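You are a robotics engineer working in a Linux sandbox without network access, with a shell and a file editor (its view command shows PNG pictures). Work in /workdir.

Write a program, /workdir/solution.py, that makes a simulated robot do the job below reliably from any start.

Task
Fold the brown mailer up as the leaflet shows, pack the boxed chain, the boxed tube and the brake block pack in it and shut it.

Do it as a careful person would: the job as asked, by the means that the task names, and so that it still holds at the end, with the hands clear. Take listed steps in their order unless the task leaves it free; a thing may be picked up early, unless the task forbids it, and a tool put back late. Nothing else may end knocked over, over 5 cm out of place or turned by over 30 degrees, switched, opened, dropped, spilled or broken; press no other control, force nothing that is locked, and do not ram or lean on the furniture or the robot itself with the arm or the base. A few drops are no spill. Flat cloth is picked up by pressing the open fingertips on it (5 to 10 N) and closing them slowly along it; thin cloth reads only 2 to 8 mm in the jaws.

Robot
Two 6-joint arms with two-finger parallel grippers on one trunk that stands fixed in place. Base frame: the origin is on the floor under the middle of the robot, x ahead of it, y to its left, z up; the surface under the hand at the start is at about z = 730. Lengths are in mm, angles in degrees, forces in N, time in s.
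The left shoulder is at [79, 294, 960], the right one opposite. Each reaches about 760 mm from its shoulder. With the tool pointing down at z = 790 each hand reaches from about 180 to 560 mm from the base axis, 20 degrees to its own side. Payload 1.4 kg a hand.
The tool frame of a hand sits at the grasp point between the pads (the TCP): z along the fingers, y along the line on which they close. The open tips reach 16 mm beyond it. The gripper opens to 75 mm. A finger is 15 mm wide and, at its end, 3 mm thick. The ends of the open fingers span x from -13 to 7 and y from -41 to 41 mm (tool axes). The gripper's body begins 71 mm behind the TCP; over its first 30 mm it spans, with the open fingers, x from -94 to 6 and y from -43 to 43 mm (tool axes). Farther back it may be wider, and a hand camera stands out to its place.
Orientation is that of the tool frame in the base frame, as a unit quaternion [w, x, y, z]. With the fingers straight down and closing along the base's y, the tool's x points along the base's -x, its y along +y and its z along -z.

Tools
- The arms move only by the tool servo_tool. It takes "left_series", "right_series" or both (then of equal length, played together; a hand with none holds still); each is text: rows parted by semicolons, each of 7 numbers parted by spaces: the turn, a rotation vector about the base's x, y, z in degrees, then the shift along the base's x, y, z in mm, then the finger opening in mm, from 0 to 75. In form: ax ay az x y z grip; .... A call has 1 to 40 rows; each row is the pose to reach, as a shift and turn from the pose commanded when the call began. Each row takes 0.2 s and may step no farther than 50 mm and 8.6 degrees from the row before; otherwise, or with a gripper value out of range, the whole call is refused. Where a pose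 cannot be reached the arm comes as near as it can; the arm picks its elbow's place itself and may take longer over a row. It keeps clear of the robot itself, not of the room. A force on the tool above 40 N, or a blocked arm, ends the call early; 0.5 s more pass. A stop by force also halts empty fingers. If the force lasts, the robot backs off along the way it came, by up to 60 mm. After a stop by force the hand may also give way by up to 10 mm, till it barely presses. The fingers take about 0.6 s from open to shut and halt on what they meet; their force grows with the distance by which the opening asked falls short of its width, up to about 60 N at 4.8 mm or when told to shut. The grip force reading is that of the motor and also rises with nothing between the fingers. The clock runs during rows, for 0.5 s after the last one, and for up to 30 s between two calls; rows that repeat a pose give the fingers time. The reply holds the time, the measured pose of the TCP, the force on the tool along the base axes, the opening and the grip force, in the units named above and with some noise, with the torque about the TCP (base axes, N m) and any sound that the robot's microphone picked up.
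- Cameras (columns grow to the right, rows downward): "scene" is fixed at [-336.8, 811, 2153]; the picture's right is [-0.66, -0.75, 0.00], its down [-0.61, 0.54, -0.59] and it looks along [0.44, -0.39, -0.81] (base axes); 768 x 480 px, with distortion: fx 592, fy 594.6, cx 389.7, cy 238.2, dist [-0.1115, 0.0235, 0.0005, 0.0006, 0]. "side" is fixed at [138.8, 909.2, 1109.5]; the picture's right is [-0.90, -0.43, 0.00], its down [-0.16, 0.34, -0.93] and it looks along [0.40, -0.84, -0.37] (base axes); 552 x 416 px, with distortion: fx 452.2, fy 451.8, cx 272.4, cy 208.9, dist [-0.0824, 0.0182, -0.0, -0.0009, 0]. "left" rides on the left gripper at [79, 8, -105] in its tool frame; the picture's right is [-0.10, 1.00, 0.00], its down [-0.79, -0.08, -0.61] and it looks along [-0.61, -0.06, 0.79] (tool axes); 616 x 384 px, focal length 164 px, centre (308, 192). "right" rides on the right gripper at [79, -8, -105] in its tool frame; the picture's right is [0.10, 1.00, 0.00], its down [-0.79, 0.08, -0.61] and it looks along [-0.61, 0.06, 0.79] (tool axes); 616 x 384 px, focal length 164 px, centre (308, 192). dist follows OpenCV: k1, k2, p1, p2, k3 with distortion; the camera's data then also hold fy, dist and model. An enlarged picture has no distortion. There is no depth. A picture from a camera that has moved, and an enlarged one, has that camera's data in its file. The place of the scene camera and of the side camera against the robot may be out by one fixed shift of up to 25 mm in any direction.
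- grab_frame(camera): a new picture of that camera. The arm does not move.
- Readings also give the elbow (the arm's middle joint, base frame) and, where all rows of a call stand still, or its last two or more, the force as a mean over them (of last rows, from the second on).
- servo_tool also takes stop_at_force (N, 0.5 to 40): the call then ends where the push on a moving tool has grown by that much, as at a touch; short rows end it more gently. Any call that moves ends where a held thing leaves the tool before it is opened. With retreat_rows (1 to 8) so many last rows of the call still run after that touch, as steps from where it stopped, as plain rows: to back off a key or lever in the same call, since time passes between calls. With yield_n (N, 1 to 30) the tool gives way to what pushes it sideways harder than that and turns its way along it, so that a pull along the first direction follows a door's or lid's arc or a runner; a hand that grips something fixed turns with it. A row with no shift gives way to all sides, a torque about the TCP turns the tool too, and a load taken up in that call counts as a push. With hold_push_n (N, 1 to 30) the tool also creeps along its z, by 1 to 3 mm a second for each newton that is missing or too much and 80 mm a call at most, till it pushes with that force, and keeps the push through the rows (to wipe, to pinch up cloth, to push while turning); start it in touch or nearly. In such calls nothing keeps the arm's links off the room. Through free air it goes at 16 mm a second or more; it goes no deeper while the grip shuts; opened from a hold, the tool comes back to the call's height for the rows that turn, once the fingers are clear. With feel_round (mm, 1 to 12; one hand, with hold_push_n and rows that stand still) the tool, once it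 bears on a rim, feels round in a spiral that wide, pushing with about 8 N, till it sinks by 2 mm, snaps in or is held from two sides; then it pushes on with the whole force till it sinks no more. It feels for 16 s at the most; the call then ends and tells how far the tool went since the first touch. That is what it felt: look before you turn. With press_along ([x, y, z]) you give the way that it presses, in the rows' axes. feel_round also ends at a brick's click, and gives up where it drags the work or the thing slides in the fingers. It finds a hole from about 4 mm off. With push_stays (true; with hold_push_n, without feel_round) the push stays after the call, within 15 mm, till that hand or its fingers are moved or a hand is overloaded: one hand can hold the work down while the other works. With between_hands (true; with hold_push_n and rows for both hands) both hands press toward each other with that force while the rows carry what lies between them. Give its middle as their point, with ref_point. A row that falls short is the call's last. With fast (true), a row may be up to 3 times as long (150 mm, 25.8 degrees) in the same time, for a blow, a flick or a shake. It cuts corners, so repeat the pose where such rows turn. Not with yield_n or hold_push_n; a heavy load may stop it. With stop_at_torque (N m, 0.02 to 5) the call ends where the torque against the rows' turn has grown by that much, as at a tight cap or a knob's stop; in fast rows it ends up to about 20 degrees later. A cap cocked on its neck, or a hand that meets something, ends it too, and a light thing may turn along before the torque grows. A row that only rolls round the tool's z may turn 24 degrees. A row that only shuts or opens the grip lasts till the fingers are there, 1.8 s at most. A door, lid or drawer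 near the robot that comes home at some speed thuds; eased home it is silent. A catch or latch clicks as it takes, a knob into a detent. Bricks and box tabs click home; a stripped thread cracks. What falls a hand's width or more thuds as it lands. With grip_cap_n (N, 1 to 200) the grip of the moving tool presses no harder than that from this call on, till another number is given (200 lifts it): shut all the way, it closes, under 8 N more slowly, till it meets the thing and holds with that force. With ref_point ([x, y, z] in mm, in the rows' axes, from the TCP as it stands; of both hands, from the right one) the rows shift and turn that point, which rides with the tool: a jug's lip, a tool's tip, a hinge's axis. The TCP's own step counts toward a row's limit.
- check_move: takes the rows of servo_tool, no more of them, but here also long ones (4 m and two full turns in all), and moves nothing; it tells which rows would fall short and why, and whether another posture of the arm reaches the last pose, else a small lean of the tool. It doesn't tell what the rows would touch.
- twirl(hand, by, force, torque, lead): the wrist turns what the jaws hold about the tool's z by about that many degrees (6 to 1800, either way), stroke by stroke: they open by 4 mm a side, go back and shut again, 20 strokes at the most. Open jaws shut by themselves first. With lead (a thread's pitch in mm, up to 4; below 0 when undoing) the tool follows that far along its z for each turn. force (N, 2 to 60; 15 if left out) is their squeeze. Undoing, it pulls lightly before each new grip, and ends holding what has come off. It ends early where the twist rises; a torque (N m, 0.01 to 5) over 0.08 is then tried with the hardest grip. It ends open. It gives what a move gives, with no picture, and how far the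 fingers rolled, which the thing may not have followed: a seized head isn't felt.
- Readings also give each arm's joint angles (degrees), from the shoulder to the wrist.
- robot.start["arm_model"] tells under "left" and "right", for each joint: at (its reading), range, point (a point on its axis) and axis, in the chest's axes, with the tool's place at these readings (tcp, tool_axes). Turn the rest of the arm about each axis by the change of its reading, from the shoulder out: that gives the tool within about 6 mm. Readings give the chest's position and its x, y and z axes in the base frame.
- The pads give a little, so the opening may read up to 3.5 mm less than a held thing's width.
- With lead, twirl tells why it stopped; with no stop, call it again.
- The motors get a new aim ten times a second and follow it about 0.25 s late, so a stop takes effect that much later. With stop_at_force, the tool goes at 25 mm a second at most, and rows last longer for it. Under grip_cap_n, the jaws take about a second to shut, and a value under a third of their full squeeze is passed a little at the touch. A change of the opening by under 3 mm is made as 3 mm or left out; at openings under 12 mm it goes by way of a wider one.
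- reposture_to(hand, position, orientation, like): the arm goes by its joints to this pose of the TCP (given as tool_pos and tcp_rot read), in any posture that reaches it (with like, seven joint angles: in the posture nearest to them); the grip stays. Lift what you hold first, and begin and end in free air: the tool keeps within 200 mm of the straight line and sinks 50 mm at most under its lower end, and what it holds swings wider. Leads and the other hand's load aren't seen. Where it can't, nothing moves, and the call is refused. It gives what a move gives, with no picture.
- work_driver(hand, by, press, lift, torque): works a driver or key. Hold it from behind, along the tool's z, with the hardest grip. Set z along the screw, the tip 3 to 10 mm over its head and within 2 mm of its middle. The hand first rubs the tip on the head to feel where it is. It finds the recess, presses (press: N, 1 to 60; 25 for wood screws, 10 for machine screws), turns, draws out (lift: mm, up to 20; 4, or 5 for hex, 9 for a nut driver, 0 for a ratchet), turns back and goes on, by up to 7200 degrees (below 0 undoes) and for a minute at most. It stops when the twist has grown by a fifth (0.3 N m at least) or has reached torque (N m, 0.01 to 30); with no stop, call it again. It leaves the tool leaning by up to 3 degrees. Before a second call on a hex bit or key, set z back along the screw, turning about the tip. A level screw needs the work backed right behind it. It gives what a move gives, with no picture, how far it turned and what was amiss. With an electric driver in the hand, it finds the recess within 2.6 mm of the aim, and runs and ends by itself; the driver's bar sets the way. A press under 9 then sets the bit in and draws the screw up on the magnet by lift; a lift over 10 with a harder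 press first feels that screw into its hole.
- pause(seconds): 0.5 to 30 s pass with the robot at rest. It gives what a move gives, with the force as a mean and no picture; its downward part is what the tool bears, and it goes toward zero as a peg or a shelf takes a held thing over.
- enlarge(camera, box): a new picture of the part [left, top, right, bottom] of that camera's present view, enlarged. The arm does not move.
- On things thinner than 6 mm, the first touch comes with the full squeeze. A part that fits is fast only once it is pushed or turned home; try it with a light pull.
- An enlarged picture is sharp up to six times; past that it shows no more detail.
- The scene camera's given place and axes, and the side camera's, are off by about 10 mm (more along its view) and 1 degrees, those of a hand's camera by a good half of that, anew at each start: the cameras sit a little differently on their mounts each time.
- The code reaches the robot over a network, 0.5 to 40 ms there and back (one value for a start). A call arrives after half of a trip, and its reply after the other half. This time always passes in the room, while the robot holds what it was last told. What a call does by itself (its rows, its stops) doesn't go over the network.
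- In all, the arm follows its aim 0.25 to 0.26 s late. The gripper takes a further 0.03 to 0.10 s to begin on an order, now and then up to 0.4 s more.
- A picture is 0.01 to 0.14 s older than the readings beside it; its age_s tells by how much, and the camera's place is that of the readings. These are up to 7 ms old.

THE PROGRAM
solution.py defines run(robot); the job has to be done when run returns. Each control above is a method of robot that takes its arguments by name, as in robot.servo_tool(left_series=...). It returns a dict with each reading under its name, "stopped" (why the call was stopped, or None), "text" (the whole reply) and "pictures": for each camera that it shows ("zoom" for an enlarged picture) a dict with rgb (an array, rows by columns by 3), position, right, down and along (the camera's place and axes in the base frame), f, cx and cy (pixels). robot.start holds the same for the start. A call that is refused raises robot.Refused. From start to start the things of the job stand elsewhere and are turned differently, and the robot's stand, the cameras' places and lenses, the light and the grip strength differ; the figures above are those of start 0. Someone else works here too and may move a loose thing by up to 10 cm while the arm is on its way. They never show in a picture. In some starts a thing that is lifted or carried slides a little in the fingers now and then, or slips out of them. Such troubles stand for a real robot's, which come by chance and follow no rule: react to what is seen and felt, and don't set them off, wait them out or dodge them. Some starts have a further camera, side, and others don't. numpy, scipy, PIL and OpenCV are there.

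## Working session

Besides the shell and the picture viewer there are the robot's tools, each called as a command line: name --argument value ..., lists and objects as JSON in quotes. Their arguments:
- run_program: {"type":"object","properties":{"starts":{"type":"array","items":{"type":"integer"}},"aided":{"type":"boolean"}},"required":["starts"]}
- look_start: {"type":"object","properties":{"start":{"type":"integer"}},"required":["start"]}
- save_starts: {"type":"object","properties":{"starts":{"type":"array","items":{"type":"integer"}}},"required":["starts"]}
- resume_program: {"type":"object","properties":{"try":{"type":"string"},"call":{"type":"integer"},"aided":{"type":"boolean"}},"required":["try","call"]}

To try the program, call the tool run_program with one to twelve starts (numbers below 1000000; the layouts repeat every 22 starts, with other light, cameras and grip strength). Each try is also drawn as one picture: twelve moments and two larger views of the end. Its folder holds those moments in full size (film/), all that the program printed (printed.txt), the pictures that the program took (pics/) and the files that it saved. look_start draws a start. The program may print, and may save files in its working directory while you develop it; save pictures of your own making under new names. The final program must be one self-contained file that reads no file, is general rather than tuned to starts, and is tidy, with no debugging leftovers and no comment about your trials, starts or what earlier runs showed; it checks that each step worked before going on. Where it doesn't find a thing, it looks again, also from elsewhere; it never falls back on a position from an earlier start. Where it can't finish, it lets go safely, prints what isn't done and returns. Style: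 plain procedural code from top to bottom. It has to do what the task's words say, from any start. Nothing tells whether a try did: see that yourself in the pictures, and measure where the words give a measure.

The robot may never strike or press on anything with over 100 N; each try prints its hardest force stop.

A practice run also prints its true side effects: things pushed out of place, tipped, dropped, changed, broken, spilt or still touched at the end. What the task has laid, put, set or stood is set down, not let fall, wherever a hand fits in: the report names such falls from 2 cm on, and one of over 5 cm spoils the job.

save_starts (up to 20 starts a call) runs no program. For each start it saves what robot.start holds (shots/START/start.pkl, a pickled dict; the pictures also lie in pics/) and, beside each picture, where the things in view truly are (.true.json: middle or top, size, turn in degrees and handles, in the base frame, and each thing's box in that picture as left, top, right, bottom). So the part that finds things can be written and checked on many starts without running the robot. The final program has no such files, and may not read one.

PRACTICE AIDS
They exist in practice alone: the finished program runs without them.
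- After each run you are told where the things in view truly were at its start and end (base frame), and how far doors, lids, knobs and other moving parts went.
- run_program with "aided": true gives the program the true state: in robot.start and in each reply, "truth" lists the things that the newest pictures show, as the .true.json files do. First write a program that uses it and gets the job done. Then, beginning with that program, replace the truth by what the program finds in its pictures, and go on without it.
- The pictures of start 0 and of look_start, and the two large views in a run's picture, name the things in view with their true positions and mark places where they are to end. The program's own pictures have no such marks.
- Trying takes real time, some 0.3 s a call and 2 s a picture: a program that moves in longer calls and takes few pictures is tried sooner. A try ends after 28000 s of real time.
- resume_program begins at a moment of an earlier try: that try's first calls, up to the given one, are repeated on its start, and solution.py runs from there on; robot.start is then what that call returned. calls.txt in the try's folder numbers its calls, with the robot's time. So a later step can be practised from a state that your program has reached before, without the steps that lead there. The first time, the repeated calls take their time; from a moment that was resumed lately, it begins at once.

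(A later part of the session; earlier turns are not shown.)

run_program --starts '[1,25,27,28,29,30,31,34,36,39,40,41]' --aided true

```text
start 1: the program ran to its end; ended at 694 s after 331 calls; force stops 0; side effects: spares mailer right side is still touched; spares mailer right inner is still touched; spares mailer lid is still touched; picture: runs/090_start1/film.png
truly, at the start (base frame, mm): brown mailer middle [434.0, 298.0, 731.0], turned -98.0 degrees; boxed chain middle [654.0, -149.0, 749.0], turned 57.0 degrees; brown mailer inside top [438.0, 298.0, 733.0], turned -98.0 degrees; boxed tube middle [586.0, -103.0, 755.0], turned 54.0 degrees; brake block pack middle [718.0, -191.0, 748.0], turned 56.0 degrees; brown mailer right front ear middle [330.0, 191.0, 731.0], turned to -0.0 degrees (shut 90.0, open 0.0); brown mailer right wall top middle [412.0, 137.0, 731.0], turned to 0.0 degrees (shut 90.0, open 0.0); brown mailer right inner wall middle [407.0, 104.0, 731.0], turned to 0.0 degrees (shut 90.0, open 0.0); brown mailer right outer wall middle [417.0, 171.0, 731.0], turned to -0.0 degrees (shut 90.0, open 0.0); brown mailer front wall middle [346.0, 311.0, 731.0], turned to -0.0 degrees (shut 90.0, open 0.0); brown mailer right back ear middle [505.0, 166.0, 731.0], turned to 0.0 degrees (shut 90.0, open 0.0); brown mailer back wall middle [523.0, 286.0, 731.0], turned to -0.0 degrees (shut 90.0, open 0.0); brown mailer left front ear middle [364.0, 430.0, 731.0], turned to -0.0 degrees (shut 90.0, open 0.0); brown mailer right lid wing middle [596.0, 165.0, 731.0], turned to 0.0 degrees (shut 90.0, open 0.0); brown mailer left outer wall middle [452.0, 426.0, 731.0], turned to -0.0 degrees (shut 90.0, open 0.0); brown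 mailer lid middle [610.0, 274.0, 731.0], turned to -0.0 degrees (shut 90.0, open 0.0)
truly, at the end (base frame, mm): brown mailer middle [412.0, 153.0, 731.0], turned -63.0 degrees; boxed chain middle [654.0, -149.0, 749.0], turned 57.0 degrees; brown mailer inside top [415.0, 155.0, 733.0], turned -63.0 degrees; boxed tube middle [586.0, -103.0, 755.0], turned 54.0 degrees; brake block pack middle [718.0, -191.0, 748.0], turned 56.0 degrees; brown mailer right outer wall middle [456.0, 65.0, 762.0], turned to 90.0 degrees (shut 90.0, open 0.0); brown mailer right inner wall middle [454.0, 71.0, 763.0], turned to 98.3 degrees (shut 90.0, open 0.0); brown mailer left front ear middle [340.0, 223.0, 760.0], turned to 89.3 degrees (shut 90.0, open 0.0); brown mailer right front ear middle [426.0, 53.0, 760.0], turned to 89.6 degrees (shut 90.0, open 0.0); brown mailer left outer wall middle [354.0, 266.0, 741.0], turned to 17.9 degrees (shut 90.0, open 0.0); brown mailer right wall top middle [455.0, 68.0, 793.0], turned to 82.1 degrees (shut 90.0, open 0.0); brown mailer left back ear middle [398.0, 252.0, 761.0], turned to 91.4 degrees (shut 90.0, open 0.0); brown mailer right back ear middle [484.0, 83.0, 761.0], turned to 89.6 degrees (shut 90.0, open 0.0); brown mailer left wall top middle [339.0, 295.0, 751.0], turned to 0.9 degrees (shut 90.0, open 0.0); brown mailer left inner wall middle [325.0, 323.0, 763.0], turned to 1.0 degrees (shut 90.0, open 0.0); brown mailer front wall middle [360.0, 126.0, 762.0], turned to 91.3 degrees (shut 90.0, open 0.0)
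truly, parts that move: brown mailer right front ear turns from 90 (shut) to 0 (open) degrees: -0 at the start, -0.3 to 150.4 on the way, 89.6 at the end; brown mailer right wall top turns from 90 (shut) to 0 (open) degrees: 0 at the start, 0 to 99.4 on the way, 82.1 at the end; brown mailer right inner wall turns from 90 (shut) to 0 (open) degrees: 0 at the start, 0 to 104.2 on the way, 98.3 at the end; brown mailer right outer wall turns from 90 (shut) to 0 (open) degrees: -0 at the start, -0 to 90.4 on the way, 90 at the end; brown mailer front wall turns from 90 (shut) to 0 (open) degrees: -0 at the start, -0 to 127.7 on the way, 91.3 at the end; brown mailer right back ear turns from 90 (shut) to 0 (open) degrees: 0 at the start, 0 to 156.5 on the way, 89.6 at the end; brown mailer back wall turns from 90 (shut) to 0 (open) degrees: -0 at the start, -1.3 to 88.2 on the way, 86.9 at the end; brown mailer left front ear turns from 90 (shut) to 0 (open) degrees: -0 at the start, -0.5 to 149.5 on the way, 89.3 at the end

start 25: the program ran to its end; ended at 699 s after 325 calls; force stops 0; side effects: spares mailer is still touched; spares mailer left front ear is still touched; spares mailer right inner is still touched; spares mailer left side is still touched; picture: runs/090_start25/film.png
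truly, at the start (base frame, mm): brown mailer middle [404.0, -5.0, 731.0], turned -103.0 degrees; boxed chain middle [444.0, -348.0, 749.0], turned 108.0 degrees; brown mailer inside top [408.0, -6.0, 733.0], turned -103.0 degrees; boxed tube middle [366.0, -371.0, 755.0], turned 105.0 degrees; brake block pack middle [517.0, -326.0, 748.0], turned 107.0 degrees; brown mailer front wall middle [317.0, 15.0, 731.0], turned to 0.0 degrees (shut 90.0, open 0.0); brown mailer right front ear middle [290.0, -103.0, 731.0], turned to -0.0 degrees (shut 90.0, open 0.0); brown mailer right outer wall middle [374.0, -131.0, 731.0], turned to -0.0 degrees (shut 90.0, open 0.0); brown mailer left front ear middle [346.0, 133.0, 731.0], turned to -0.0 degrees (shut 90.0, open 0.0); brown mailer right wall top middle [366.0, -164.0, 731.0], turned to 0.0 degrees (shut 90.0, open 0.0); brown mailer right inner wall middle [359.0, -196.0, 731.0], turned to 0.0 degrees (shut 90.0, open 0.0); brown mailer left outer wall middle [434.0, 120.0, 731.0], turned to -0.0 degrees (shut 90.0, open 0.0); brown mailer back wall middle [491.0, -26.0, 731.0], turned to -0.0 degrees (shut 90.0, open 0.0); brown mailer right back ear middle [462.0, -144.0, 731.0], turned to 0.0 degrees (shut 90.0, open 0.0); brown mailer left wall top middle [441.0, 153.0, 731.0], turned to 0.0 degrees (shut 90.0, open 0.0); brown mailer left back ear middle [518.0, 92.0, 731.0], turned to 0.0 degrees (shut 90.0, open 0.0)
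truly, at the end (base frame, mm): brown mailer middle [431.0, 154.0, 731.0], turned -63.0 degrees; boxed chain middle [444.0, -348.0, 749.0], turned 108.0 degrees; brown mailer inside top [435.0, 156.0, 733.0], turned -63.0 degrees; boxed tube middle [366.0, -371.0, 755.0], turned 105.0 degrees; brake block pack middle [517.0, -326.0, 748.0], turned 107.0 degrees; brown mailer right outer wall middle [476.0, 66.0, 762.0], turned to 89.7 degrees (shut 90.0, open 0.0); brown mailer right inner wall middle [471.0, 77.0, 768.0], turned to 117.1 degrees (shut 90.0, open 0.0); brown mailer left front ear middle [358.0, 226.0, 761.0], turned to 84.8 degrees (shut 90.0, open 0.0); brown mailer right front ear middle [446.0, 54.0, 761.0], turned to 89.5 degrees (shut 90.0, open 0.0); brown mailer right wall top middle [475.0, 69.0, 795.0], turned to 49.9 degrees (shut 90.0, open 0.0); brown mailer left outer wall middle [373.0, 269.0, 733.0], turned to 2.5 degrees (shut 90.0, open 0.0); brown mailer left wall top middle [357.0, 299.0, 734.0], turned to 0.9 degrees (shut 90.0, open 0.0); brown mailer right back ear middle [539.0, 102.0, 768.0], turned to 89.5 degrees (shut 90.0, open 0.0); brown mailer left back ear middle [451.0, 274.0, 768.0], turned to 84.1 degrees (shut 90.0, open 0.0); brown mailer left inner wall middle [342.0, 328.0, 737.0], turned to 1.0 degrees (shut 90.0, open 0.0); brown mailer front wall middle [379.0, 127.0, 762.0], turned to 90.2 degrees (shut 90.0, open 0.0)
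truly, parts that move: brown mailer front wall turns from 90 (shut) to 0 (open) degrees: 0 at the start, 0 to 129.7 on the way, 90.2 at the end; brown mailer right front ear turns from 90 (shut) to 0 (open) degrees: -0 at the start, -0.3 to 151 on the way, 89.5 at the end; brown mailer right outer wall turns from 90 (shut) to 0 (open) degrees: -0 at the start, -0 to 91.2 on the way, 89.7 at the end; brown mailer left front ear turns from 90 (shut) to 0 (open) degrees: -0 at the start, -1.3 to 149.4 on the way, 84.8 at the end; brown mailer right wall top turns from 90 (shut) to 0 (open) degrees: 0 at the start, 0 to 58.1 on the way, 49.9 at the end; brown mailer right inner wall turns from 90 (shut) to 0 (open) degrees: 0 at the start, 0 to 124.1 on the way, 117.1 at the end; brown mailer left outer wall turns from 90 (shut) to 0 (open) degrees: -0 at the start, -0 to 60.1 on the way, 2.5 at the end; brown mailer back wall turns from 90 (shut) to 0 (open) degrees: -0 at the start, -0.1 to 85.1 on the way, 41.1 at the end

start 27: the program ran to its end; ended at 304 s after 162 calls; force stops 0; side effects: none; picture: runs/090_start27/film.png
truly, at the start (base frame, mm): brown mailer middle [418.0, 254.0, 731.0], turned -63.0 degrees; boxed chain middle [603.0, -150.0, 749.0], turned -103.0 degrees; brown mailer inside top [422.0, 256.0, 733.0], turned -63.0 degrees; boxed tube middle [683.0, -171.0, 755.0], turned -106.0 degrees; brake block pack middle [529.0, -132.0, 748.0], turned -104.0 degrees; brown mailer front wall middle [338.0, 214.0, 731.0], turned to 0.0 degrees (shut 90.0, open 0.0); brown mailer left front ear middle [285.0, 323.0, 731.0], turned to -0.0 degrees (shut 90.0, open 0.0); brown mailer right front ear middle [394.0, 107.0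, 731.0], turned to -0.0 degrees (shut 90.0, open 0.0); brown mailer left outer wall middle [360.0, 370.0, 731.0], turned to -0.0 degrees (shut 90.0, open 0.0); brown mailer right outer wall middle [476.0, 139.0, 731.0], turned to -0.0 degrees (shut 90.0, open 0.0); brown mailer left wall top middle [345.0, 400.0, 731.0], turned to 0.0 degrees (shut 90.0, open 0.0); brown mailer back wall middle [498.0, 295.0, 731.0], turned to -0.0 degrees (shut 90.0, open 0.0); brown mailer right wall top middle [491.0, 109.0, 731.0], turned to 0.0 degrees (shut 90.0, open 0.0); brown mailer left inner wall middle [330.0, 430.0, 731.0], turned to 0.0 degrees (shut 90.0, open 0.0); brown mailer left back ear middle [443.0, 402.0, 731.0], turned to 0.0 degrees (shut 90.0, open 0.0); brown mailer right back ear middle [551.0, 186.0, 731.0], turned to 0.0 degrees (shut 90.0, open 0.0)
truly, at the end (base frame, mm): brown mailer middle [317.0, 282.0, 732.0], turned -101.0 degrees; boxed chain middle [603.0, -150.0, 749.0], turned -103.0 degrees; brown mailer inside top [321.0, 281.0, 733.0], turned -101.0 degrees; boxed tube middle [683.0, -171.0, 755.0], turned -106.0 degrees; brake block pack middle [529.0, -132.0, 748.0], turned -104.0 degrees; brown mailer front wall middle [252.0, 294.0, 761.0], turned to 76.0 degrees (shut 90.0, open 0.0); brown mailer left front ear middle [295.0, 385.0, 766.0], turned to 84.1 degrees (shut 90.0, open 0.0); brown mailer right front ear middle [229.0, 175.0, 760.0], turned to 0.0 degrees (shut 90.0, open 0.0); brown mailer back wall middle [405.0, 265.0, 732.0], turned to -0.0 degrees (shut 90.0, open 0.0); brown mailer left outer wall middle [341.0, 409.0, 732.0], turned to 0.3 degrees (shut 90.0, open 0.0); brown mailer right outer wall middle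 [292.0, 155.0, 732.0], turned to 0.0 degrees (shut 90.0, open 0.0); brown mailer left back ear middle [426.0, 384.0, 732.0], turned to 0.7 degrees (shut 90.0, open 0.0); brown mailer left wall top middle [348.0, 442.0, 732.0], turned to 0.0 degrees (shut 90.0, open 0.0); brown mailer right back ear middle [381.0, 146.0, 732.0], turned to 0.4 degrees (shut 90.0, open 0.0); brown mailer right wall top middle [286.0, 122.0, 732.0], turned to -0.0 degrees (shut 90.0, open 0.0); brown mailer lid middle [491.0, 248.0, 732.0], turned to 0.1 degrees (shut 90.0, open 0.0)
truly, parts that move: brown mailer front wall turns from 90 (shut) to 0 (open) degrees: 0 at the start, 0 to 128 on the way, 76 at the end; brown mailer left front ear turns from 90 (shut) to 0 (open) degrees: -0 at the start, -0.6 to 141.7 on the way, 84.1 at the end; brown mailer right front ear turns from 90 (shut) to 0 (open) degrees: -0 at the start, -0 to -0 on the way, 0 at the end; brown mailer left outer wall turns from 90 (shut) to 0 (open) degrees: -0 at the start, -0 to 0.7 on the way, 0.3 at the end; brown mailer right outer wall turns from 90 (shut) to 0 (open) degrees: -0 at the start, -0 to 0.5 on the way, 0 at the end; brown mailer left wall top turns from 90 (shut) to 0 (open) degrees: 0 at the start, 0 to 0 on the way, 0 at the end; brown mailer back wall turns from 90 (shut) to 0 (open) degrees: -0 at the start, -0.6 to 2 on the way, -0 at the end; brown mailer right wall top turns from 90 (shut) to 0 (open) degrees: 0 at the start, 0 to 0 on the way, -0 at the end

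start 28: the program ran to its end; ended at 654 s after 320 calls; force stops 1, the hardest at 47 N; side effects: spares mailer right back ear is still touched; spares mailer left back ear is still touched; picture: runs/090_start28/film.png
truly, at the start (base frame, mm): brown mailer middle [364.0, 220.0, 731.0], turned -120.0 degrees; boxed chain middle [337.0, -208.0, 749.0], turned 155.0 degrees; brown mailer inside top [367.0, 218.0, 733.0], turned -120.0 degrees; boxed tube middle [301.0, -282.0, 755.0], turned 152.0 degrees; brake block pack middle [370.0, -140.0, 748.0], turned 154.0 degrees; bicycle spares board middle [336.0, -210.0, 734.0], turned 154.0 degrees; brown mailer right outer wall middle [299.0, 109.0, 731.0], turned to -0.0 degrees (shut 90.0, open 0.0); brown mailer right front ear middle [227.0, 160.0, 731.0], turned to -0.0 degrees (shut 90.0, open 0.0); brown mailer right wall top middle [282.0, 79.0, 731.0], turned to 0.0 degrees (shut 90.0, open 0.0); brown mailer right inner wall middle [265.0, 51.0, 731.0], turned to 0.0 degrees (shut 90.0, open 0.0); brown mailer front wall middle [287.0, 265.0, 731.0], turned to 0.0 degrees (shut 90.0, open 0.0); brown mailer right back ear middle [379.0, 71.0, 731.0], turned to 0.0 degrees (shut 90.0, open 0.0); brown mailer back wall middle [441.0, 175.0, 731.0], turned to -0.0 degrees (shut 90.0, open 0.0); brown mailer right lid wing middle [463.0, 36.0, 731.0], turned to 0.0 degrees (shut 90.0, open 0.0); brown mailer lid middle [517.0, 131.0, 731.0], turned to -0.0 degrees (shut 90.0, open 0.0); brown mailer left outer wall middle [429.0, 332.0, 731.0], turned to -0.0 degrees (shut 90.0, open 0.0)
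truly, at the end (base frame, mm): brown mailer middle [377.0, 164.0, 731.0], turned -54.0 degrees; boxed chain middle [337.0, -208.0, 749.0], turned 155.0 degrees; brown mailer inside top [380.0, 167.0, 733.0], turned -54.0 degrees; boxed tube middle [301.0, -282.0, 755.0], turned 152.0 degrees; brake block pack middle [370.0, -140.0, 748.0], turned 154.0 degrees; brown mailer right back ear middle [460.0, 107.0, 761.0], turned to 89.5 degrees (shut 90.0, open 0.0); brown mailer left front ear middle [287.0, 220.0, 765.0], turned to 84.1 degrees (shut 90.0, open 0.0); brown mailer right outer wall middle [451.0, 64.0, 747.0], turned to 30.9 degrees (shut 90.0, open 0.0); brown mailer right front ear middle [401.0, 64.0, 766.0], turned to 89.7 degrees (shut 90.0, open 0.0); brown mailer left back ear middle [347.0, 261.0, 761.0], turned to 88.4 degrees (shut 90.0, open 0.0); brown mailer left outer wall middle [302.0, 266.0, 744.0], turned to 24.0 degrees (shut 90.0, open 0.0); brown mailer right wall top middle [468.0, 40.0, 765.0], turned to 0.9 degrees (shut 90.0, open 0.0); brown mailer left wall top middle [284.0, 291.0, 758.0], turned to 0.9 degrees (shut 90.0, open 0.0); brown mailer right inner wall middle [484.0, 18.0, 783.0], turned to 0.7 degrees (shut 90.0, open 0.0); brown mailer right lid wing middle [491.0, 112.0, 851.0], turned to 1.2 degrees (shut 90.0, open 0.0); brown mailer left lid wing middle [362.0, 289.0, 851.0], turned to -1.5 degrees (shut 90.0, open 0.0)
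truly, parts that move: brown mailer right outer wall turns from 90 (shut) to 0 (open) degrees: -0 at the start, -0 to 62.9 on the way, 30.9 at the end; brown mailer right front ear turns from 90 (shut) to 0 (open) degrees: -0 at the start, -0.4 to 151.5 on the way, 89.7 at the end; brown mailer right wall top turns from 90 (shut) to 0 (open) degrees: 0 at the start, 0 to 1.1 on the way, 0.9 at the end; brown mailer right inner wall turns from 90 (shut) to 0 (open) degrees: 0 at the start, 0 to 0.8 on the way, 0.7 at the end; brown mailer front wall turns from 90 (shut) to 0 (open) degrees: 0 at the start, 0 to 130.9 on the way, 77.9 at the end; brown mailer right back ear turns from 90 (shut) to 0 (open) degrees: 0 at the start, 0 to 153.9 on the way, 89.5 at the end; brown mailer back wall turns from 90 (shut) to 0 (open) degrees: -0 at the start, -0.1 to 87 on the way, 87 at the end; brown mailer right lid wing turns from 90 (shut) to 0 (open) degrees: 0 at the start, 0 to 1.3 on the way, 1.2 at the end

start 29: the program ran to its end; ended at 433 s after 189 calls; force stops 1, the hardest at 40 N; side effects: none; picture: runs/090_start29/film.png
truly, at the start (base frame, mm): brown mailer middle [472.0, 129.0, 731.0], turned 177.0 degrees; boxed chain middle [433.0, -281.0, 749.0], turned 98.0 degrees; brown mailer inside top [472.0, 125.0, 733.0], turned 177.0 degrees; boxed tube middle [352.0, -290.0, 755.0], turned 95.0 degrees; brake block pack middle [508.0, -272.0, 748.0], turned 97.0 degrees; brown mailer right inner wall middle [276.0, 140.0, 731.0], turned to 0.0 degrees (shut 90.0, open 0.0); brown mailer right wall top middle [309.0, 138.0, 731.0], turned to 0.0 degrees (shut 90.0, open 0.0); brown mailer right outer wall middle [343.0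, 136.0, 731.0], turned to -0.0 degrees (shut 90.0, open 0.0); brown mailer right back ear middle [346.0, 48.0, 731.0], turned to 0.0 degrees (shut 90.0, open 0.0); brown mailer right front ear middle [356.0, 224.0, 731.0], turned to -0.0 degrees (shut 90.0, open 0.0); brown mailer right lid wing middle [352.0, -43.0, 731.0], turned to 0.0 degrees (shut 90.0, open 0.0); brown mailer back wall middle [467.0, 39.0, 731.0], turned to -0.0 degrees (shut 90.0, open 0.0); brown mailer lid middle [462.0, -48.0, 731.0], turned to -0.0 degrees (shut 90.0, open 0.0); brown mailer front wall middle [477.0, 218.0, 731.0], turned to 0.0 degrees (shut 90.0, open 0.0); brown mailer tuck flap middle [457.0, -132.0, 731.0], turned to -0.0 degrees (shut 90.0, open 0.0); bicycle spares board middle [431.0, -281.0, 734.0], turned 97.0 degrees
truly, at the end (base frame, mm): brown mailer middle [360.0, 291.0, 732.0], turned -95.0 degrees; boxed chain middle [433.0, -281.0, 749.0], turned 98.0 degrees; brown mailer inside top [364.0, 291.0, 733.0], turned -95.0 degrees; boxed tube middle [352.0, -290.0, 755.0], turned 95.0 degrees; brake block pack middle [508.0, -272.0, 748.0], turned 97.0 degrees; brown mailer front wall middle [295.0, 297.0, 761.0], turned to 77.7 degrees (shut 90.0, open 0.0); brown mailer right front ear middle [313.0, 200.0, 766.0], turned to 90.9 degrees (shut 90.0, open 0.0); brown mailer left front ear middle [329.0, 390.0, 766.0], turned to 87.7 degrees (shut 90.0, open 0.0); brown mailer right outer wall middle [349.0, 167.0, 748.0], turned to 32.2 degrees (shut 90.0, open 0.0); brown mailer left outer wall middle [371.0, 415.0, 748.0], turned to 31.6 degrees (shut 90.0, open 0.0); brown mailer back wall middle [450.0, 283.0, 732.0], turned to -0.0 degrees (shut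 90.0, open 0.0); brown mailer right wall top middle [347.0, 139.0, 766.0], turned to 0.6 degrees (shut 90.0, open 0.0); brown mailer left wall top middle [374.0, 444.0, 765.0], turned to 1.0 degrees (shut 90.0, open 0.0); brown mailer right inner wall middle [345.0, 111.0, 784.0], turned to 0.4 degrees (shut 90.0, open 0.0); brown mailer left inner wall middle [376.0, 472.0, 784.0], turned to 0.9 degrees (shut 90.0, open 0.0); brown mailer right back ear middle [438.0, 165.0, 742.0], turned to 24.1 degrees (shut 90.0, open 0.0)
truly, parts that move: brown mailer right inner wall turns from 90 (shut) to 0 (open) degrees: 0 at the start, 0 to 0.4 on the way, 0.4 at the end; brown mailer right wall top turns from 90 (shut) to 0 (open) degrees: 0 at the start, 0 to 0.6 on the way, 0.6 at the end; brown mailer right outer wall turns from 90 (shut) to 0 (open) degrees: -0 at the start, -0 to 63.6 on the way, 32.2 at the end; brown mailer right back ear turns from 90 (shut) to 0 (open) degrees: 0 at the start, 0 to 24.4 on the way, 24.1 at the end; brown mailer right front ear turns from 90 (shut) to 0 (open) degrees: -0 at the start, -0 to 153.4 on the way, 90.9 at the end; brown mailer right lid wing turns from 90 (shut) to 0 (open) degrees: 0 at the start, 0 to 0.4 on the way, 0.4 at the end; brown mailer back wall turns from 90 (shut) to 0 (open) degrees: -0 at the start, -0.1 to 5.4 on the way, -0 at the end; brown mailer lid turns from 90 (shut) to 0 (open) degrees: -0 at the start, -0 to 0.2 on the way, 0 at the end

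start 30: the program ran to its end; ended at 682 s after 333 calls; force stops 0; side effects: spares mailer is still touched; spares mailer left front ear is still touched; spares mailer left back ear is still touched; spares mailer right inner is still touched; spares mailer left side is still touched; picture: runs/090_start30/film.png
truly, at the start (base frame, mm): brown mailer middle [297.0, 132.0, 731.0], turned -70.0 degrees; boxed chain middle [501.0, -251.0, 749.0], turned 74.0 degrees; brown mailer inside top [301.0, 134.0, 733.0], turned -70.0 degrees; boxed tube middle [422.0, -227.0, 755.0], turned 71.0 degrees; brake block pack middle [573.0, -273.0, 748.0], turned 73.0 degrees; brown mailer right outer wall middle [342.0, 11.0, 731.0], turned to -0.0 degrees (shut 90.0, open 0.0); brown mailer back wall middle [381.0, 164.0, 731.0], turned to -0.0 degrees (shut 90.0, open 0.0); brown mailer right back ear middle [422.0, 50.0, 731.0], turned to 0.0 degrees (shut 90.0, open 0.0); brown mailer front wall middle [213.0, 101.0, 731.0], turned to 0.0 degrees (shut 90.0, open 0.0); brown mailer right wall top middle [354.0, -20.0, 731.0], turned to 0.0 degrees (shut 90.0, open 0.0); brown mailer right front ear middle [257.0, -12.0, 731.0], turned to -0.0 degrees (shut 90.0, open 0.0); brown mailer right inner wall middle [365.0, -51.0, 731.0], turned to 0.0 degrees (shut 90.0, open 0.0); brown mailer lid middle [463.0, 194.0, 731.0], turned to -0.0 degrees (shut 90.0, open 0.0); brown mailer right lid wing middle [502.0, 92.0, 731.0], turned to 0.0 degrees (shut 90.0, open 0.0); brown mailer left outer wall middle [252.0, 253.0, 731.0], turned to -0.0 degrees (shut 90.0, open 0.0); brown mailer left back ear middle [337.0, 277.0, 731.0], turned to 0.0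 degrees (shut 90.0, open 0.0)
truly, at the end (base frame, mm): brown mailer middle [417.0, 146.0, 731.0], turned -61.0 degrees; boxed chain middle [501.0, -251.0, 749.0], turned 74.0 degrees; brown mailer inside top [420.0, 148.0, 733.0], turned -61.0 degrees; boxed tube middle [422.0, -227.0, 755.0], turned 71.0 degrees; brake block pack middle [573.0, -273.0, 748.0], turned 73.0 degrees; brown mailer right outer wall middle [464.0, 60.0, 762.0], turned to 89.2 degrees (shut 90.0, open 0.0); brown mailer right inner wall middle [458.0, 71.0, 767.0], turned to 107.3 degrees (shut 90.0, open 0.0); brown mailer right front ear middle [434.0, 48.0, 760.0], turned to 89.5 degrees (shut 90.0, open 0.0); brown mailer left front ear middle [343.0, 214.0, 760.0], turned to 90.9 degrees (shut 90.0, open 0.0); brown mailer left outer wall middle [357.0, 256.0, 747.0], turned to 30.7 degrees (shut 90.0, open 0.0); brown mailer right wall top middle [463.0, 62.0, 794.0], turned to 59.2 degrees (shut 90.0, open 0.0); brown mailer left back ear middle [400.0, 245.0, 761.0], turned to 90.9 degrees (shut 90.0, open 0.0); brown mailer right back ear middle [491.0, 79.0, 761.0], turned to 89.5 degrees (shut 90.0, open 0.0); brown mailer left wall top middle [343.0, 281.0, 764.0], turned to 1.0 degrees (shut 90.0, open 0.0); brown mailer left inner wall middle [329.0, 306.0, 782.0], turned to 1.1 degrees (shut 90.0, open 0.0); brown mailer front wall middle [365.0, 118.0, 762.0], turned to 91.4 degrees (shut 90.0, open 0.0)
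truly, parts that move: brown mailer right outer wall turns from 90 (shut) to 0 (open) degrees: -0 at the start, -0 to 90.4 on the way, 89.2 at the end; brown mailer back wall turns from 90 (shut) to 0 (open) degrees: -0 at the start, -0.6 to 89.3 on the way, 89.3 at the end; brown mailer right back ear turns from 90 (shut) to 0 (open) degrees: 0 at the start, 0 to 149.9 on the way, 89.5 at the end; brown mailer front wall turns from 90 (shut) to 0 (open) degrees: 0 at the start, 0 to 130.3 on the way, 91.4 at the end; brown mailer right wall top turns from 90 (shut) to 0 (open) degrees: 0 at the start, 0 to 70.9 on the way, 59.2 at the end; brown mailer right front ear turns from 90 (shut) to 0 (open) degrees: -0 at the start, -0 to 150.7 on the way, 89.5 at the end; brown mailer right inner wall turns from 90 (shut) to 0 (open) degrees: 0 at the start, 0 to 119 on the way, 107.3 at the end; brown mailer lid turns from 90 (shut) to 0 (open) degrees: -0 at the start, -0 to 0.5 on the way, -0 at the end

start 31: the program ran to its end; ended at 1190 s after 538 calls; force stops 0; side effects: none; picture: runs/090_start31/film.png
truly, at the start (base frame, mm): brown mailer middle [405.0, 189.0, 731.0], turned -97.0 degrees; boxed chain middle [573.0, -139.0, 749.0], turned 71.0 degrees; brown mailer inside top [409.0, 189.0, 733.0], turned -97.0 degrees; boxed tube middle [495.0, -112.0, 755.0], turned 68.0 degrees; brake block pack middle [644.0, -165.0, 748.0], turned 70.0 degrees; brown mailer front wall middle [316.0, 200.0, 731.0], turned to 0.0 degrees (shut 90.0, open 0.0); brown mailer right front ear middle [303.0, 79.0, 731.0], turned to -0.0 degrees (shut 90.0, open 0.0); brown mailer right outer wall middle [390.0, 61.0, 731.0], turned to -0.0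 degrees (shut 90.0, open 0.0); brown mailer right wall top middle [386.0, 27.0, 731.0], turned to 0.0 degrees (shut 90.0, open 0.0); brown mailer left front ear middle [332.0, 320.0, 731.0], turned to -0.0 degrees (shut 90.0, open 0.0); brown mailer right inner wall middle [382.0, -6.0, 731.0], turned to 0.0 degrees (shut 90.0, open 0.0); brown mailer back wall middle [494.0, 178.0, 731.0], turned to -0.0 degrees (shut 90.0, open 0.0); brown mailer left outer wall middle [420.0, 317.0, 731.0], turned to -0.0 degrees (shut 90.0, open 0.0); brown mailer right back ear middle [478.0, 58.0, 731.0], turned to 0.0 degrees (shut 90.0, open 0.0); brown mailer left wall top middle [424.0, 351.0, 731.0], turned to 0.0 degrees (shut 90.0, open 0.0); brown mailer left back ear middle [507.0, 299.0, 731.0], turned to 0.0 degrees (shut 90.0, open 0.0)
truly, at the end (base frame, mm): brown mailer middle [450.0, 140.0, 731.0], turned -127.0 degrees; boxed chain middle [454.0, 144.0, 743.0], turned -37.0 degrees; brown mailer inside top [453.0, 138.0, 733.0], turned -127.0 degrees; boxed tube middle [415.0, 97.0, 749.0], turned -36.0 degrees; brake block pack middle [489.0, 185.0, 742.0], turned -39.0 degrees; brown mailer tuck flap middle [422.0, 161.0, 872.0], turned to 80.9 degrees (shut 90.0, open 0.0); brown mailer left front ear middle [480.0, 236.0, 761.0], turned to 89.5 degrees (shut 90.0, open 0.0); brown mailer left lid wing middle [506.0, 207.0, 826.0], turned to 91.1 degrees (shut 90.0, open 0.0); brown mailer front wall middle [402.0, 176.0, 762.0], turned to 89.5 degrees (shut 90.0, open 0.0); brown mailer left wall top middle [507.0, 217.0, 793.0], turned to 81.2 degrees (shut 90.0, open 0.0); brown mailer left inner wall middle [504.0, 214.0, 764.0], turned to 98.0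 degrees (shut 90.0, open 0.0); brown mailer left outer wall middle [509.0, 219.0, 762.0], turned to 89.6 degrees (shut 90.0, open 0.0); brown mailer lid middle [469.0, 126.0, 839.0], turned to 35.3 degrees (shut 90.0, open 0.0); brown mailer left back ear middle [532.0, 197.0, 760.0], turned to 89.5 degrees (shut 90.0, open 0.0); brown mailer right lid wing middle [401.0, 67.0, 826.0], turned to 88.4 degrees (shut 90.0, open 0.0); brown mailer right front ear middle [366.0, 84.0, 761.0], turned to 89.5 degrees (shut 90.0, open 0.0)
truly, parts that move: brown mailer front wall turns from 90 (shut) to 0 (open) degrees: 0 at the start, 0 to 130.5 on the way, 89.5 at the end; brown mailer right front ear turns from 90 (shut) to 0 (open) degrees: -0 at the start, -0.3 to 148.7 on the way, 89.5 at the end; brown mailer right outer wall turns from 90 (shut) to 0 (open) degrees: -0 at the start, -0 to 90.4 on the way, 89.6 at the end; brown mailer right wall top turns from 90 (shut) to 0 (open) degrees: 0 at the start, 0 to 99 on the way, 81.6 at the end; brown mailer left front ear turns from 90 (shut) to 0 (open) degrees: -0 at the start, -0.2 to 148 on the way, 89.5 at the end; brown mailer right inner wall turns from 90 (shut) to 0 (open) degrees: 0 at the start, 0 to 109.5 on the way, 97.7 at the end; brown mailer back wall turns from 90 (shut) to 0 (open) degrees: -0 at the start, -0.1 to 91.1 on the way, 91.1 at the end; brown mailer left outer wall turns from 90 (shut) to 0 (open) degrees: -0 at the start, -0 to 90.4 on the way, 89.6 at the end

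start 34: the program ran to its end; ended at 556 s after 245 calls; force stops 1, the hardest at 40 N; side effects: none; picture: runs/090_start34/film.png
truly, at the start (base frame, mm): brown mailer middle [353.0, 157.0, 731.0], turned -103.0 degrees; boxed chain middle [497.0, -308.0, 749.0], turned -67.0 degrees; brown mailer inside top [357.0, 156.0, 733.0], turned -103.0 degrees; boxed tube middle [574.0, -278.0, 755.0], turned -70.0 degrees; brake block pack middle [427.0, -336.0, 748.0], turned -68.0 degrees; brown mailer right front ear middle [240.0, 59.0, 731.0], turned to -0.0 degrees (shut 90.0, open 0.0); brown mailer right wall top middle [317.0, -1.0, 731.0], turned to 0.0 degrees (shut 90.0, open 0.0); brown mailer right outer wall middle [325.0, 32.0, 731.0], turned to -0.0 degrees (shut 90.0, open 0.0); brown mailer right inner wall middle [310.0, -34.0, 731.0], turned to 0.0 degrees (shut 90.0, open 0.0); brown mailer right back ear middle [412.0, 20.0, 731.0], turned to 0.0 degrees (shut 90.0, open 0.0); brown mailer front wall middle [266.0, 177.0, 731.0], turned to 0.0 degrees (shut 90.0, open 0.0); brown mailer back wall middle [441.0, 137.0, 731.0], turned to -0.0 degrees (shut 90.0, open 0.0); brown mailer right lid wing middle [503.0, 11.0, 731.0], turned to 0.0 degrees (shut 90.0, open 0.0); bicycle spares board middle [499.0, -307.0, 734.0], turned -68.0 degrees; brown mailer left front ear middle [295.0, 295.0, 731.0], turned to -0.0 degrees (shut 90.0, open 0.0); brown mailer lid middle [526.0, 118.0, 731.0], turned to -0.0 degrees (shut 90.0, open 0.0)
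truly, at the end (base frame, mm): brown mailer middle [348.0, 318.0, 732.0], turned -88.0 degrees; boxed chain middle [497.0, -308.0, 749.0], turned -67.0 degrees; brown mailer inside top [352.0, 318.0, 733.0], turned -88.0 degrees; boxed tube middle [574.0, -278.0, 755.0], turned -70.0 degrees; brake block pack middle [427.0, -336.0, 748.0], turned -68.0 degrees; brown mailer front wall middle [282.0, 316.0, 761.0], turned to 77.1 degrees (shut 90.0, open 0.0); brown mailer left front ear middle [304.0, 412.0, 766.0], turned to 88.3 degrees (shut 90.0, open 0.0); brown mailer right front ear middle [311.0, 222.0, 766.0], turned to 90.8 degrees (shut 90.0, open 0.0); brown mailer left outer wall middle [343.0, 443.0, 747.0], turned to 31.2 degrees (shut 90.0, open 0.0); brown mailer back wall middle [437.0, 322.0, 732.0], turned to -0.0 degrees (shut 90.0, open 0.0); brown mailer right outer wall middle [353.0, 194.0, 748.0], turned to 31.7 degrees (shut 90.0, open 0.0); brown mailer left wall top middle [342.0, 472.0, 765.0], turned to 1.1 degrees (shut 90.0, open 0.0); brown mailer right wall top middle [354.0, 165.0, 765.0], turned to 0.8 degrees (shut 90.0, open 0.0); brown mailer left inner wall middle [341.0, 499.0, 783.0], turned to 1.1 degrees (shut 90.0, open 0.0); brown mailer right inner wall middle [355.0, 137.0, 784.0], turned to 0.6 degrees (shut 90.0, open 0.0); brown mailer left back ear middle [431.0, 441.0, 740.0], turned to 19.8 degrees (shut 90.0, open 0.0)
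truly, parts that move: brown mailer right front ear turns from 90 (shut) to 0 (open) degrees: -0 at the start, -0.3 to 153.1 on the way, 90.8 at the end; brown mailer right wall top turns from 90 (shut) to 0 (open) degrees: 0 at the start, 0 to 0.8 on the way, 0.8 at the end; brown mailer right outer wall turns from 90 (shut) to 0 (open) degrees: -0 at the start, -0 to 62.6 on the way, 31.7 at the end; brown mailer right inner wall turns from 90 (shut) to 0 (open) degrees: 0 at the start, 0 to 0.6 on the way, 0.6 at the end; brown mailer right back ear turns from 90 (shut) to 0 (open) degrees: 0 at the start, 0 to 24.7 on the way, 24.5 at the end; brown mailer front wall turns from 90 (shut) to 0 (open) degrees: 0 at the start, 0 to 129.8 on the way, 77.1 at the end; brown mailer back wall turns from 90 (shut) to 0 (open) degrees: -0 at the start, -0.1 to 6.2 on the way, -0 at the end; brown mailer right lid wing turns from 90 (shut) to 0 (open) degrees: 0 at the start, 0 to 0.4 on the way, 0.4 at the end

start 36: the program ran to its end; ended at 1127 s after 498 calls; force stops 0; side effects: none; picture: runs/090_start36/film.png
truly, at the start (base frame, mm): brown mailer middle [473.0, 173.0, 731.0], turned -167.0 degrees; boxed chain middle [411.0, -276.0, 749.0], turned 20.0 degrees; brown mailer inside top [474.0, 169.0, 733.0], turned -167.0 degrees; boxed tube middle [384.0, -198.0, 755.0], turned 17.0 degrees; brake block pack middle [435.0, -348.0, 748.0], turned 19.0 degrees; brown mailer right wall top middle [314.0, 136.0, 731.0], turned to 0.0 degrees (shut 90.0, open 0.0); brown mailer right inner wall middle [282.0, 129.0, 731.0], turned to 0.0 degrees (shut 90.0, open 0.0); brown mailer right outer wall middle [347.0, 144.0, 731.0],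 turned to -0.0 degrees (shut 90.0, open 0.0); brown mailer right back ear middle [375.0, 60.0, 731.0], turned to 0.0 degrees (shut 90.0, open 0.0); brown mailer right front ear middle [335.0, 231.0, 731.0], turned to -0.0 degrees (shut 90.0, open 0.0); brown mailer right lid wing middle [407.0, -26.0, 731.0], turned to 0.0 degrees (shut 90.0, open 0.0); bicycle spares board middle [410.0, -274.0, 734.0], turned 19.0 degrees; brown mailer back wall middle [493.0, 86.0, 731.0], turned to -0.0 degrees (shut 90.0, open 0.0); brown mailer front wall middle [453.0, 260.0, 731.0], turned to 0.0 degrees (shut 90.0, open 0.0); brown mailer lid middle [513.0, 0.0, 731.0], turned to -0.0 degrees (shut 90.0, open 0.0); brown mailer tuck flap middle [532.0, -82.0, 731.0], turned to -0.0 degrees (shut 90.0, open 0.0)
truly, at the end (base frame, mm): brown mailer middle [453.0, 128.0, 731.0], turned -124.0 degrees; boxed chain middle [457.0, 131.0, 743.0], turned -33.0 degrees; brown mailer inside top [457.0, 126.0, 733.0], turned -124.0 degrees; boxed tube middle [423.0, 82.0, 749.0], turned -33.0 degrees; brake block pack middle [493.0, 175.0, 742.0], turned -37.0 degrees; bicycle spares board middle [410.0, -274.0, 734.0], turned 19.0 degrees; brown mailer left front ear middle [478.0, 225.0, 761.0], turned to 89.5 degrees (shut 90.0, open 0.0); brown mailer left wall top middle [506.0, 207.0, 793.0], turned to 81.5 degrees (shut 90.0, open 0.0); brown mailer front wall middle [404.0, 161.0, 762.0], turned to 89.2 degrees (shut 90.0, open 0.0); brown mailer tuck flap middle [406.0, 159.0, 761.0], turned to 88.6 degrees (shut 90.0, open 0.0); brown mailer left lid wing middle [501.0, 199.0, 768.0], turned to 92.2 degrees (shut 90.0, open 0.0); brown mailer left outer wall middle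 [508.0, 210.0, 762.0], turned to 89.6 degrees (shut 90.0, open 0.0); brown mailer left inner wall middle [504.0, 204.0, 764.0], turned to 97.8 degrees (shut 90.0, open 0.0); brown mailer lid middle [453.0, 128.0, 790.0], turned to 91.0 degrees (shut 90.0, open 0.0); brown mailer left back ear middle [533.0, 189.0, 760.0], turned to 89.5 degrees (shut 90.0, open 0.0); brown mailer right front ear middle [373.0, 67.0, 761.0], turned to 89.5 degrees (shut 90.0, open 0.0)
truly, parts that move: brown mailer right wall top turns from 90 (shut) to 0 (open) degrees: 0 at the start, 0 to 99.4 on the way, 81 at the end; brown mailer right inner wall turns from 90 (shut) to 0 (open) degrees: 0 at the start, 0 to 110.4 on the way, 98.2 at the end; brown mailer right outer wall turns from 90 (shut) to 0 (open) degrees: -0 at the start, -0 to 90.4 on the way, 89.6 at the end; brown mailer right back ear turns from 90 (shut) to 0 (open) degrees: 0 at the start, 0 to 155.3 on the way, 89.5 at the end; brown mailer right front ear turns from 90 (shut) to 0 (open) degrees: -0 at the start, -1.1 to 153.8 on the way, 89.5 at the end; brown mailer right lid wing turns from 90 (shut) to 0 (open) degrees: 0 at the start, 0 to 156.1 on the way, 89 at the end; brown mailer back wall turns from 90 (shut) to 0 (open) degrees: -0 at the start, -0.1 to 91.1 on the way, 90.4 at the end; brown mailer front wall turns from 90 (shut) to 0 (open) degrees: 0 at the start, 0 to 130.6 on the way, 89.2 at the end

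start 39: the program ran to its end; ended at 650 s after 312 calls; force stops 1, the hardest at 46 N; side effects: spares mailer right side is still touched; spares mailer right inner is still touched; picture: runs/090_start39/film.png
truly, at the start (base frame, mm): brown mailer middle [447.0, 290.0, 731.0], turned -102.0 degrees; boxed chain middle [563.0, -94.0, 749.0], turned -120.0 degrees; brown mailer inside top [451.0, 289.0, 733.0], turned -102.0 degrees; boxed tube middle [633.0, -136.0, 755.0], turned -123.0 degrees; brake block pack middle [498.0, -54.0, 748.0], turned -121.0 degrees; brown mailer right front ear middle [335.0, 191.0, 731.0], turned to -0.0 degrees (shut 90.0, open 0.0); brown mailer front wall middle [360.0, 309.0, 731.0], turned to 0.0 degrees (shut 90.0, open 0.0); brown mailer right outer wall middle [419.0, 164.0, 731.0], turned to -0.0 degrees (shut 90.0, open 0.0); brown mailer right wall top middle [412.0, 131.0, 731.0], turned to 0.0 degrees (shut 90.0, open 0.0); brown mailer right inner wall middle [405.0, 99.0, 731.0], turned to 0.0 degrees (shut 90.0, open 0.0); brown mailer right back ear middle [507.0, 153.0, 731.0], turned to 0.0 degrees (shut 90.0, open 0.0); brown mailer left front ear middle [387.0, 427.0, 731.0], turned to -0.0 degrees (shut 90.0, open 0.0); brown mailer back wall middle [535.0, 271.0, 731.0], turned to -0.0 degrees (shut 90.0, open 0.0); brown mailer left outer wall middle [475.0, 416.0, 731.0], turned to -0.0 degrees (shut 90.0, open 0.0); brown mailer left wall top middle [482.0, 449.0, 731.0], turned to 0.0 degrees (shut 90.0, open 0.0); brown mailer right lid wing middle [598.0, 145.0, 731.0], turned to 0.0 degrees (shut 90.0, open 0.0)
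truly, at the end (base frame, mm): brown mailer middle [393.0, 167.0, 731.0], turned -59.0 degrees; boxed chain middle [563.0, -94.0, 749.0], turned -120.0 degrees; brown mailer inside top [396.0, 169.0, 733.0], turned -59.0 degrees; boxed tube middle [633.0, -136.0, 755.0], turned -123.0 degrees; brake block pack middle [498.0, -54.0, 748.0], turned -121.0 degrees; brown mailer right outer wall middle [443.0, 83.0, 762.0], turned to 90.0 degrees (shut 90.0, open 0.0); brown mailer right inner wall middle [440.0, 88.0, 764.0], turned to 99.4 degrees (shut 90.0, open 0.0); brown mailer left front ear middle [317.0, 233.0, 760.0], turned to 89.3 degrees (shut 90.0, open 0.0); brown mailer right front ear middle [414.0, 69.0, 760.0], turned to 89.6 degrees (shut 90.0, open 0.0); brown mailer right wall top middle [441.0, 86.0, 793.0], turned to 81.0 degrees (shut 90.0, open 0.0); brown mailer right back ear middle [470.0, 102.0, 761.0], turned to 89.6 degrees (shut 90.0, open 0.0); brown mailer left outer wall middle [329.0, 276.0, 744.0], turned to 24.7 degrees (shut 90.0, open 0.0); brown mailer left back ear middle [373.0, 266.0, 761.0], turned to 89.9 degrees (shut 90.0, open 0.0); brown mailer left wall top middle [313.0, 302.0, 759.0], turned to 0.9 degrees (shut 90.0, open 0.0); brown mailer left inner wall middle [298.0, 328.0, 773.0], turned to 1.0 degrees (shut 90.0, open 0.0); brown mailer left lid wing middle [389.0, 292.0, 851.0], turned to 1.1 degrees (shut 90.0, open 0.0)
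truly, parts that move: brown mailer right front ear turns from 90 (shut) to 0 (open) degrees: -0 at the start, -0.3 to 151.4 on the way, 89.6 at the end; brown mailer front wall turns from 90 (shut) to 0 (open) degrees: 0 at the start, 0 to 131 on the way, 91.3 at the end; brown mailer right outer wall turns from 90 (shut) to 0 (open) degrees: -0 at the start, -0 to 90.4 on the way, 90 at the end; brown mailer right wall top turns from 90 (shut) to 0 (open) degrees: 0 at the start, 0 to 99.6 on the way, 81 at the end; brown mailer right inner wall turns from 90 (shut) to 0 (open) degrees: 0 at the start, 0 to 109.5 on the way, 99.4 at the end; brown mailer right back ear turns from 90 (shut) to 0 (open) degrees: 0 at the start, 0 to 155.2 on the way, 89.6 at the end; brown mailer left front ear turns from 90 (shut) to 0 (open) degrees: -0 at the start, -0.3 to 149.5 on the way, 89.3 at the end; brown mailer back wall turns from 90 (shut) to 0 (open) degrees: -0 at the start, -0.1 to 88.5 on the way, 86.9 at the end

start 40: the program ran to its end; ended at 683 s after 322 calls; force stops 2, the hardest at 48 N; side effects: spares mailer right side is still touched; spares mailer right inner is still touched; spares mailer left side is still touched; picture: runs/090_start40/film.png
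truly, at the start (base frame, mm): brown mailer middle [405.0, 272.0, 731.0], turned 28.0 degrees; boxed chain middle [469.0, -96.0, 749.0], turned -114.0 degrees; brown mailer inside top [403.0, 275.0, 733.0], turned 28.0 degrees; boxed tube middle [543.0, -130.0, 755.0], turned -117.0 degrees; brake block pack middle [399.0, -65.0, 748.0], turned -115.0 degrees; brown mailer left outer wall middle [291.0, 211.0, 731.0], turned to -0.0 degrees (shut 90.0, open 0.0); brown mailer left wall top middle [262.0, 195.0, 731.0], turned to 0.0 degrees (shut 90.0, open 0.0); brown mailer left front ear middle [340.0, 137.0, 731.0], turned to -0.0 degrees (shut 90.0, open 0.0); brown mailer left back ear middle [257.0, 292.0, 731.0], turned to 0.0 degrees (shut 90.0, open 0.0); brown mailer left inner wall middle [232.0, 179.0, 731.0], turned to 0.0 degrees (shut 90.0, open 0.0); brown mailer front wall middle [447.0, 193.0, 731.0], turned to 0.0 degrees (shut 90.0, open 0.0); brown mailer back wall middle [363.0, 351.0, 731.0], turned to -0.0 degrees (shut 90.0, open 0.0); brown mailer left lid wing middle [224.0, 377.0, 731.0], turned to 0.0 degrees (shut 90.0, open 0.0); brown mailer lid middle [321.0, 428.0, 731.0], turned to -0.0 degrees (shut 90.0, open 0.0); brown mailer right outer wall middle [519.0, 333.0, 731.0], turned to -0.0 degrees (shut 90.0, open 0.0); brown mailer right front ear middle [554.0, 251.0, 731.0], turned to -0.0 degrees (shut 90.0, open 0.0)
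truly, at the end (base frame, mm): brown mailer middle [386.0, 189.0, 732.0], turned -57.0 degrees; boxed chain middle [469.0, -96.0, 749.0], turned -114.0 degrees; brown mailer inside top [390.0, 191.0, 733.0], turned -57.0 degrees; boxed tube middle [543.0, -130.0, 755.0], turned -117.0 degrees; brake block pack middle [399.0, -65.0, 748.0], turned -115.0 degrees; brown mailer right outer wall middle [440.0, 106.0, 762.0], turned to 90.0 degrees (shut 90.0, open 0.0); brown mailer right inner wall middle [436.0, 112.0, 764.0], turned to 100.1 degrees (shut 90.0, open 0.0); brown mailer left front ear middle [307.0, 251.0, 760.0], turned to 89.0 degrees (shut 90.0, open 0.0); brown mailer right front ear middle [411.0, 91.0, 760.0], turned to 89.6 degrees (shut 90.0, open 0.0); brown mailer left outer wall middle [317.0, 295.0, 743.0], turned to 21.8 degrees (shut 90.0, open 0.0); brown mailer right back ear middle [466.0, 127.0, 761.0], turned to 89.6 degrees (shut 90.0, open 0.0); brown mailer right wall top middle [438.0, 109.0, 793.0], turned to 80.3 degrees (shut 90.0, open 0.0); brown mailer left back ear middle [362.0, 286.0, 761.0], turned to 90.6 degrees (shut 90.0, open 0.0); brown mailer left wall top middle [300.0, 321.0, 756.0], turned to 1.0 degrees (shut 90.0, open 0.0); brown mailer left inner wall middle [284.0, 347.0, 769.0], turned to 1.1 degrees (shut 90.0, open 0.0); brown mailer front wall middle [337.0, 157.0, 762.0], turned to 91.2 degrees (shut 90.0, open 0.0)
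truly, parts that move: brown mailer left outer wall turns from 90 (shut) to 0 (open) degrees: -0 at the start, -0 to 62.1 on the way, 21.8 at the end; brown mailer left wall top turns from 90 (shut) to 0 (open) degrees: 0 at the start, 0 to 1.6 on the way, 1 at the end; brown mailer left front ear turns from 90 (shut) to 0 (open) degrees: -0 at the start, -0.2 to 149.1 on the way, 89 at the end; brown mailer left back ear turns from 90 (shut) to 0 (open) degrees: 0 at the start, 0 to 153.3 on the way, 90.6 at the end; brown mailer left inner wall turns from 90 (shut) to 0 (open) degrees: 0 at the start, 0 to 1.3 on the way, 1.1 at the end; brown mailer front wall turns from 90 (shut) to 0 (open) degrees: 0 at the start, 0 to 131.3 on the way, 91.2 at the end; brown mailer back wall turns from 90 (shut) to 0 (open) degrees: -0 at the start, -0.1 to 88.6 on the way, 88.4 at the end; brown mailer left lid wing turns from 90 (shut) to 0 (open) degrees: 0 at the start, 0 to 1.3 on the way, 0.5 at the end

start 41: the program ran to its end; ended at 582 s after 288 calls; force stops 0; side effects: spares mailer right side is still touched; spares mailer right inner is still touched; picture: runs/090_start41/film.png
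truly, at the start (base frame, mm): brown mailer middle [419.0, 173.0, 731.0], turned 159.0 degrees; boxed chain middle [324.0, -197.0, 749.0], turned 80.0 degrees; brown mailer inside top [418.0, 169.0, 733.0], turned 159.0 degrees; boxed tube middle [243.0, -182.0, 755.0], turned 77.0 degrees; brake block pack middle [399.0, -212.0, 748.0], turned 79.0 degrees; bicycle spares board middle [322.0, -197.0, 734.0], turned 79.0 degrees; brown mailer tuck flap middle [325.0, -71.0, 731.0], turned to -0.0 degrees (shut 90.0, open 0.0); brown mailer right back ear middle [275.0, 134.0, 731.0], turned to 0.0 degrees (shut 90.0, open 0.0); brown mailer back wall middle [387.0, 89.0, 731.0], turned to -0.0 degrees (shut 90.0, open 0.0); brown mailer right lid wing middle [253.0, 46.0, 731.0], turned to 0.0 degrees (shut 90.0, open 0.0); brown mailer right outer wall middle [299.0, 219.0, 731.0], turned to -0.0 degrees (shut 90.0, open 0.0); brown mailer right wall top middle [268.0, 232.0, 731.0], turned to 0.0 degrees (shut 90.0, open 0.0); brown mailer lid middle [355.0, 7.0, 731.0], turned to -0.0 degrees (shut 90.0, open 0.0); brown mailer left lid wing middle [457.0, -33.0, 731.0], turned to 0.0 degrees (shut 90.0, open 0.0); brown mailer right inner wall middle [237.0, 244.0, 731.0], turned to 0.0 degrees (shut 90.0, open 0.0); brown mailer right front ear middle [338.0, 299.0, 731.0], turned to -0.0 degrees (shut 90.0, open 0.0)
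truly, at the end (base frame, mm): brown mailer middle [386.0, 170.0, 732.0], turned -55.0 degrees; boxed chain middle [324.0, -197.0, 749.0], turned 80.0 degrees; brown mailer inside top [389.0, 172.0, 733.0], turned -55.0 degrees; boxed tube middle [243.0, -182.0, 755.0], turned 77.0 degrees; brake block pack middle [399.0, -212.0, 748.0], turned 79.0 degrees; brown mailer right outer wall middle [442.0, 89.0, 762.0], turned to 89.9 degrees (shut 90.0, open 0.0); brown mailer right inner wall middle [439.0, 95.0, 764.0], turned to 99.7 degrees (shut 90.0, open 0.0); brown mailer right front ear middle [412.0, 72.0, 762.0], turned to 89.6 degrees (shut 90.0, open 0.0); brown mailer right wall top middle [440.0, 92.0, 793.0], turned to 80.7 degrees (shut 90.0, open 0.0); brown mailer right back ear middle [469.0, 112.0, 762.0], turned to 89.6 degrees (shut 90.0, open 0.0); brown mailer front wall middle [336.0, 135.0, 762.0], turned to 87.4 degrees (shut 90.0, open 0.0); brown mailer left front ear middle [303.0, 229.0, 762.0], turned to 89.0 degrees (shut 90.0, open 0.0); brown mailer left lid wing middle [378.0, 298.0, 851.0], turned to 1.3 degrees (shut 90.0, open 0.0); brown mailer back wall middle [436.0, 205.0, 762.0], turned to 86.2 degrees (shut 90.0, open 0.0); brown mailer left back ear middle [361.0, 267.0, 762.0], turned to 91.6 degrees (shut 90.0, open 0.0); brown mailer right lid wing middle [503.0, 118.0, 851.0], turned to 1.2 degrees (shut 90.0, open 0.0)
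truly, parts that move: brown mailer tuck flap turns from 90 (shut) to 0 (open) degrees: -0 at the start, -0 to -0 on the way, -0 at the end; brown mailer right back ear turns from 90 (shut) to 0 (open) degrees: 0 at the start, 0 to 156.5 on the way, 89.6 at the end; brown mailer back wall turns from 90 (shut) to 0 (open) degrees: -0 at the start, -0.2 to 90 on the way, 86.2 at the end; brown mailer right lid wing turns from 90 (shut) to 0 (open) degrees: 0 at the start, 0 to 1.3 on the way, 1.2 at the end; brown mailer right outer wall turns from 90 (shut) to 0 (open) degrees: -0 at the start, -0 to 90.4 on the way, 89.9 at the end; brown mailer right wall top turns from 90 (shut) to 0 (open) degrees: 0 at the start, 0 to 99.1 on the way, 80.7 at the end; brown mailer lid turns from 90 (shut) to 0 (open) degrees: -0 at the start, -0 to 0.4 on the way, 0.1 at the end; brown mailer left lid wing turns from 90 (shut) to 0 (open) degrees: 0 at the start, 0 to 1.3 on the way, 1.3 at the end
```

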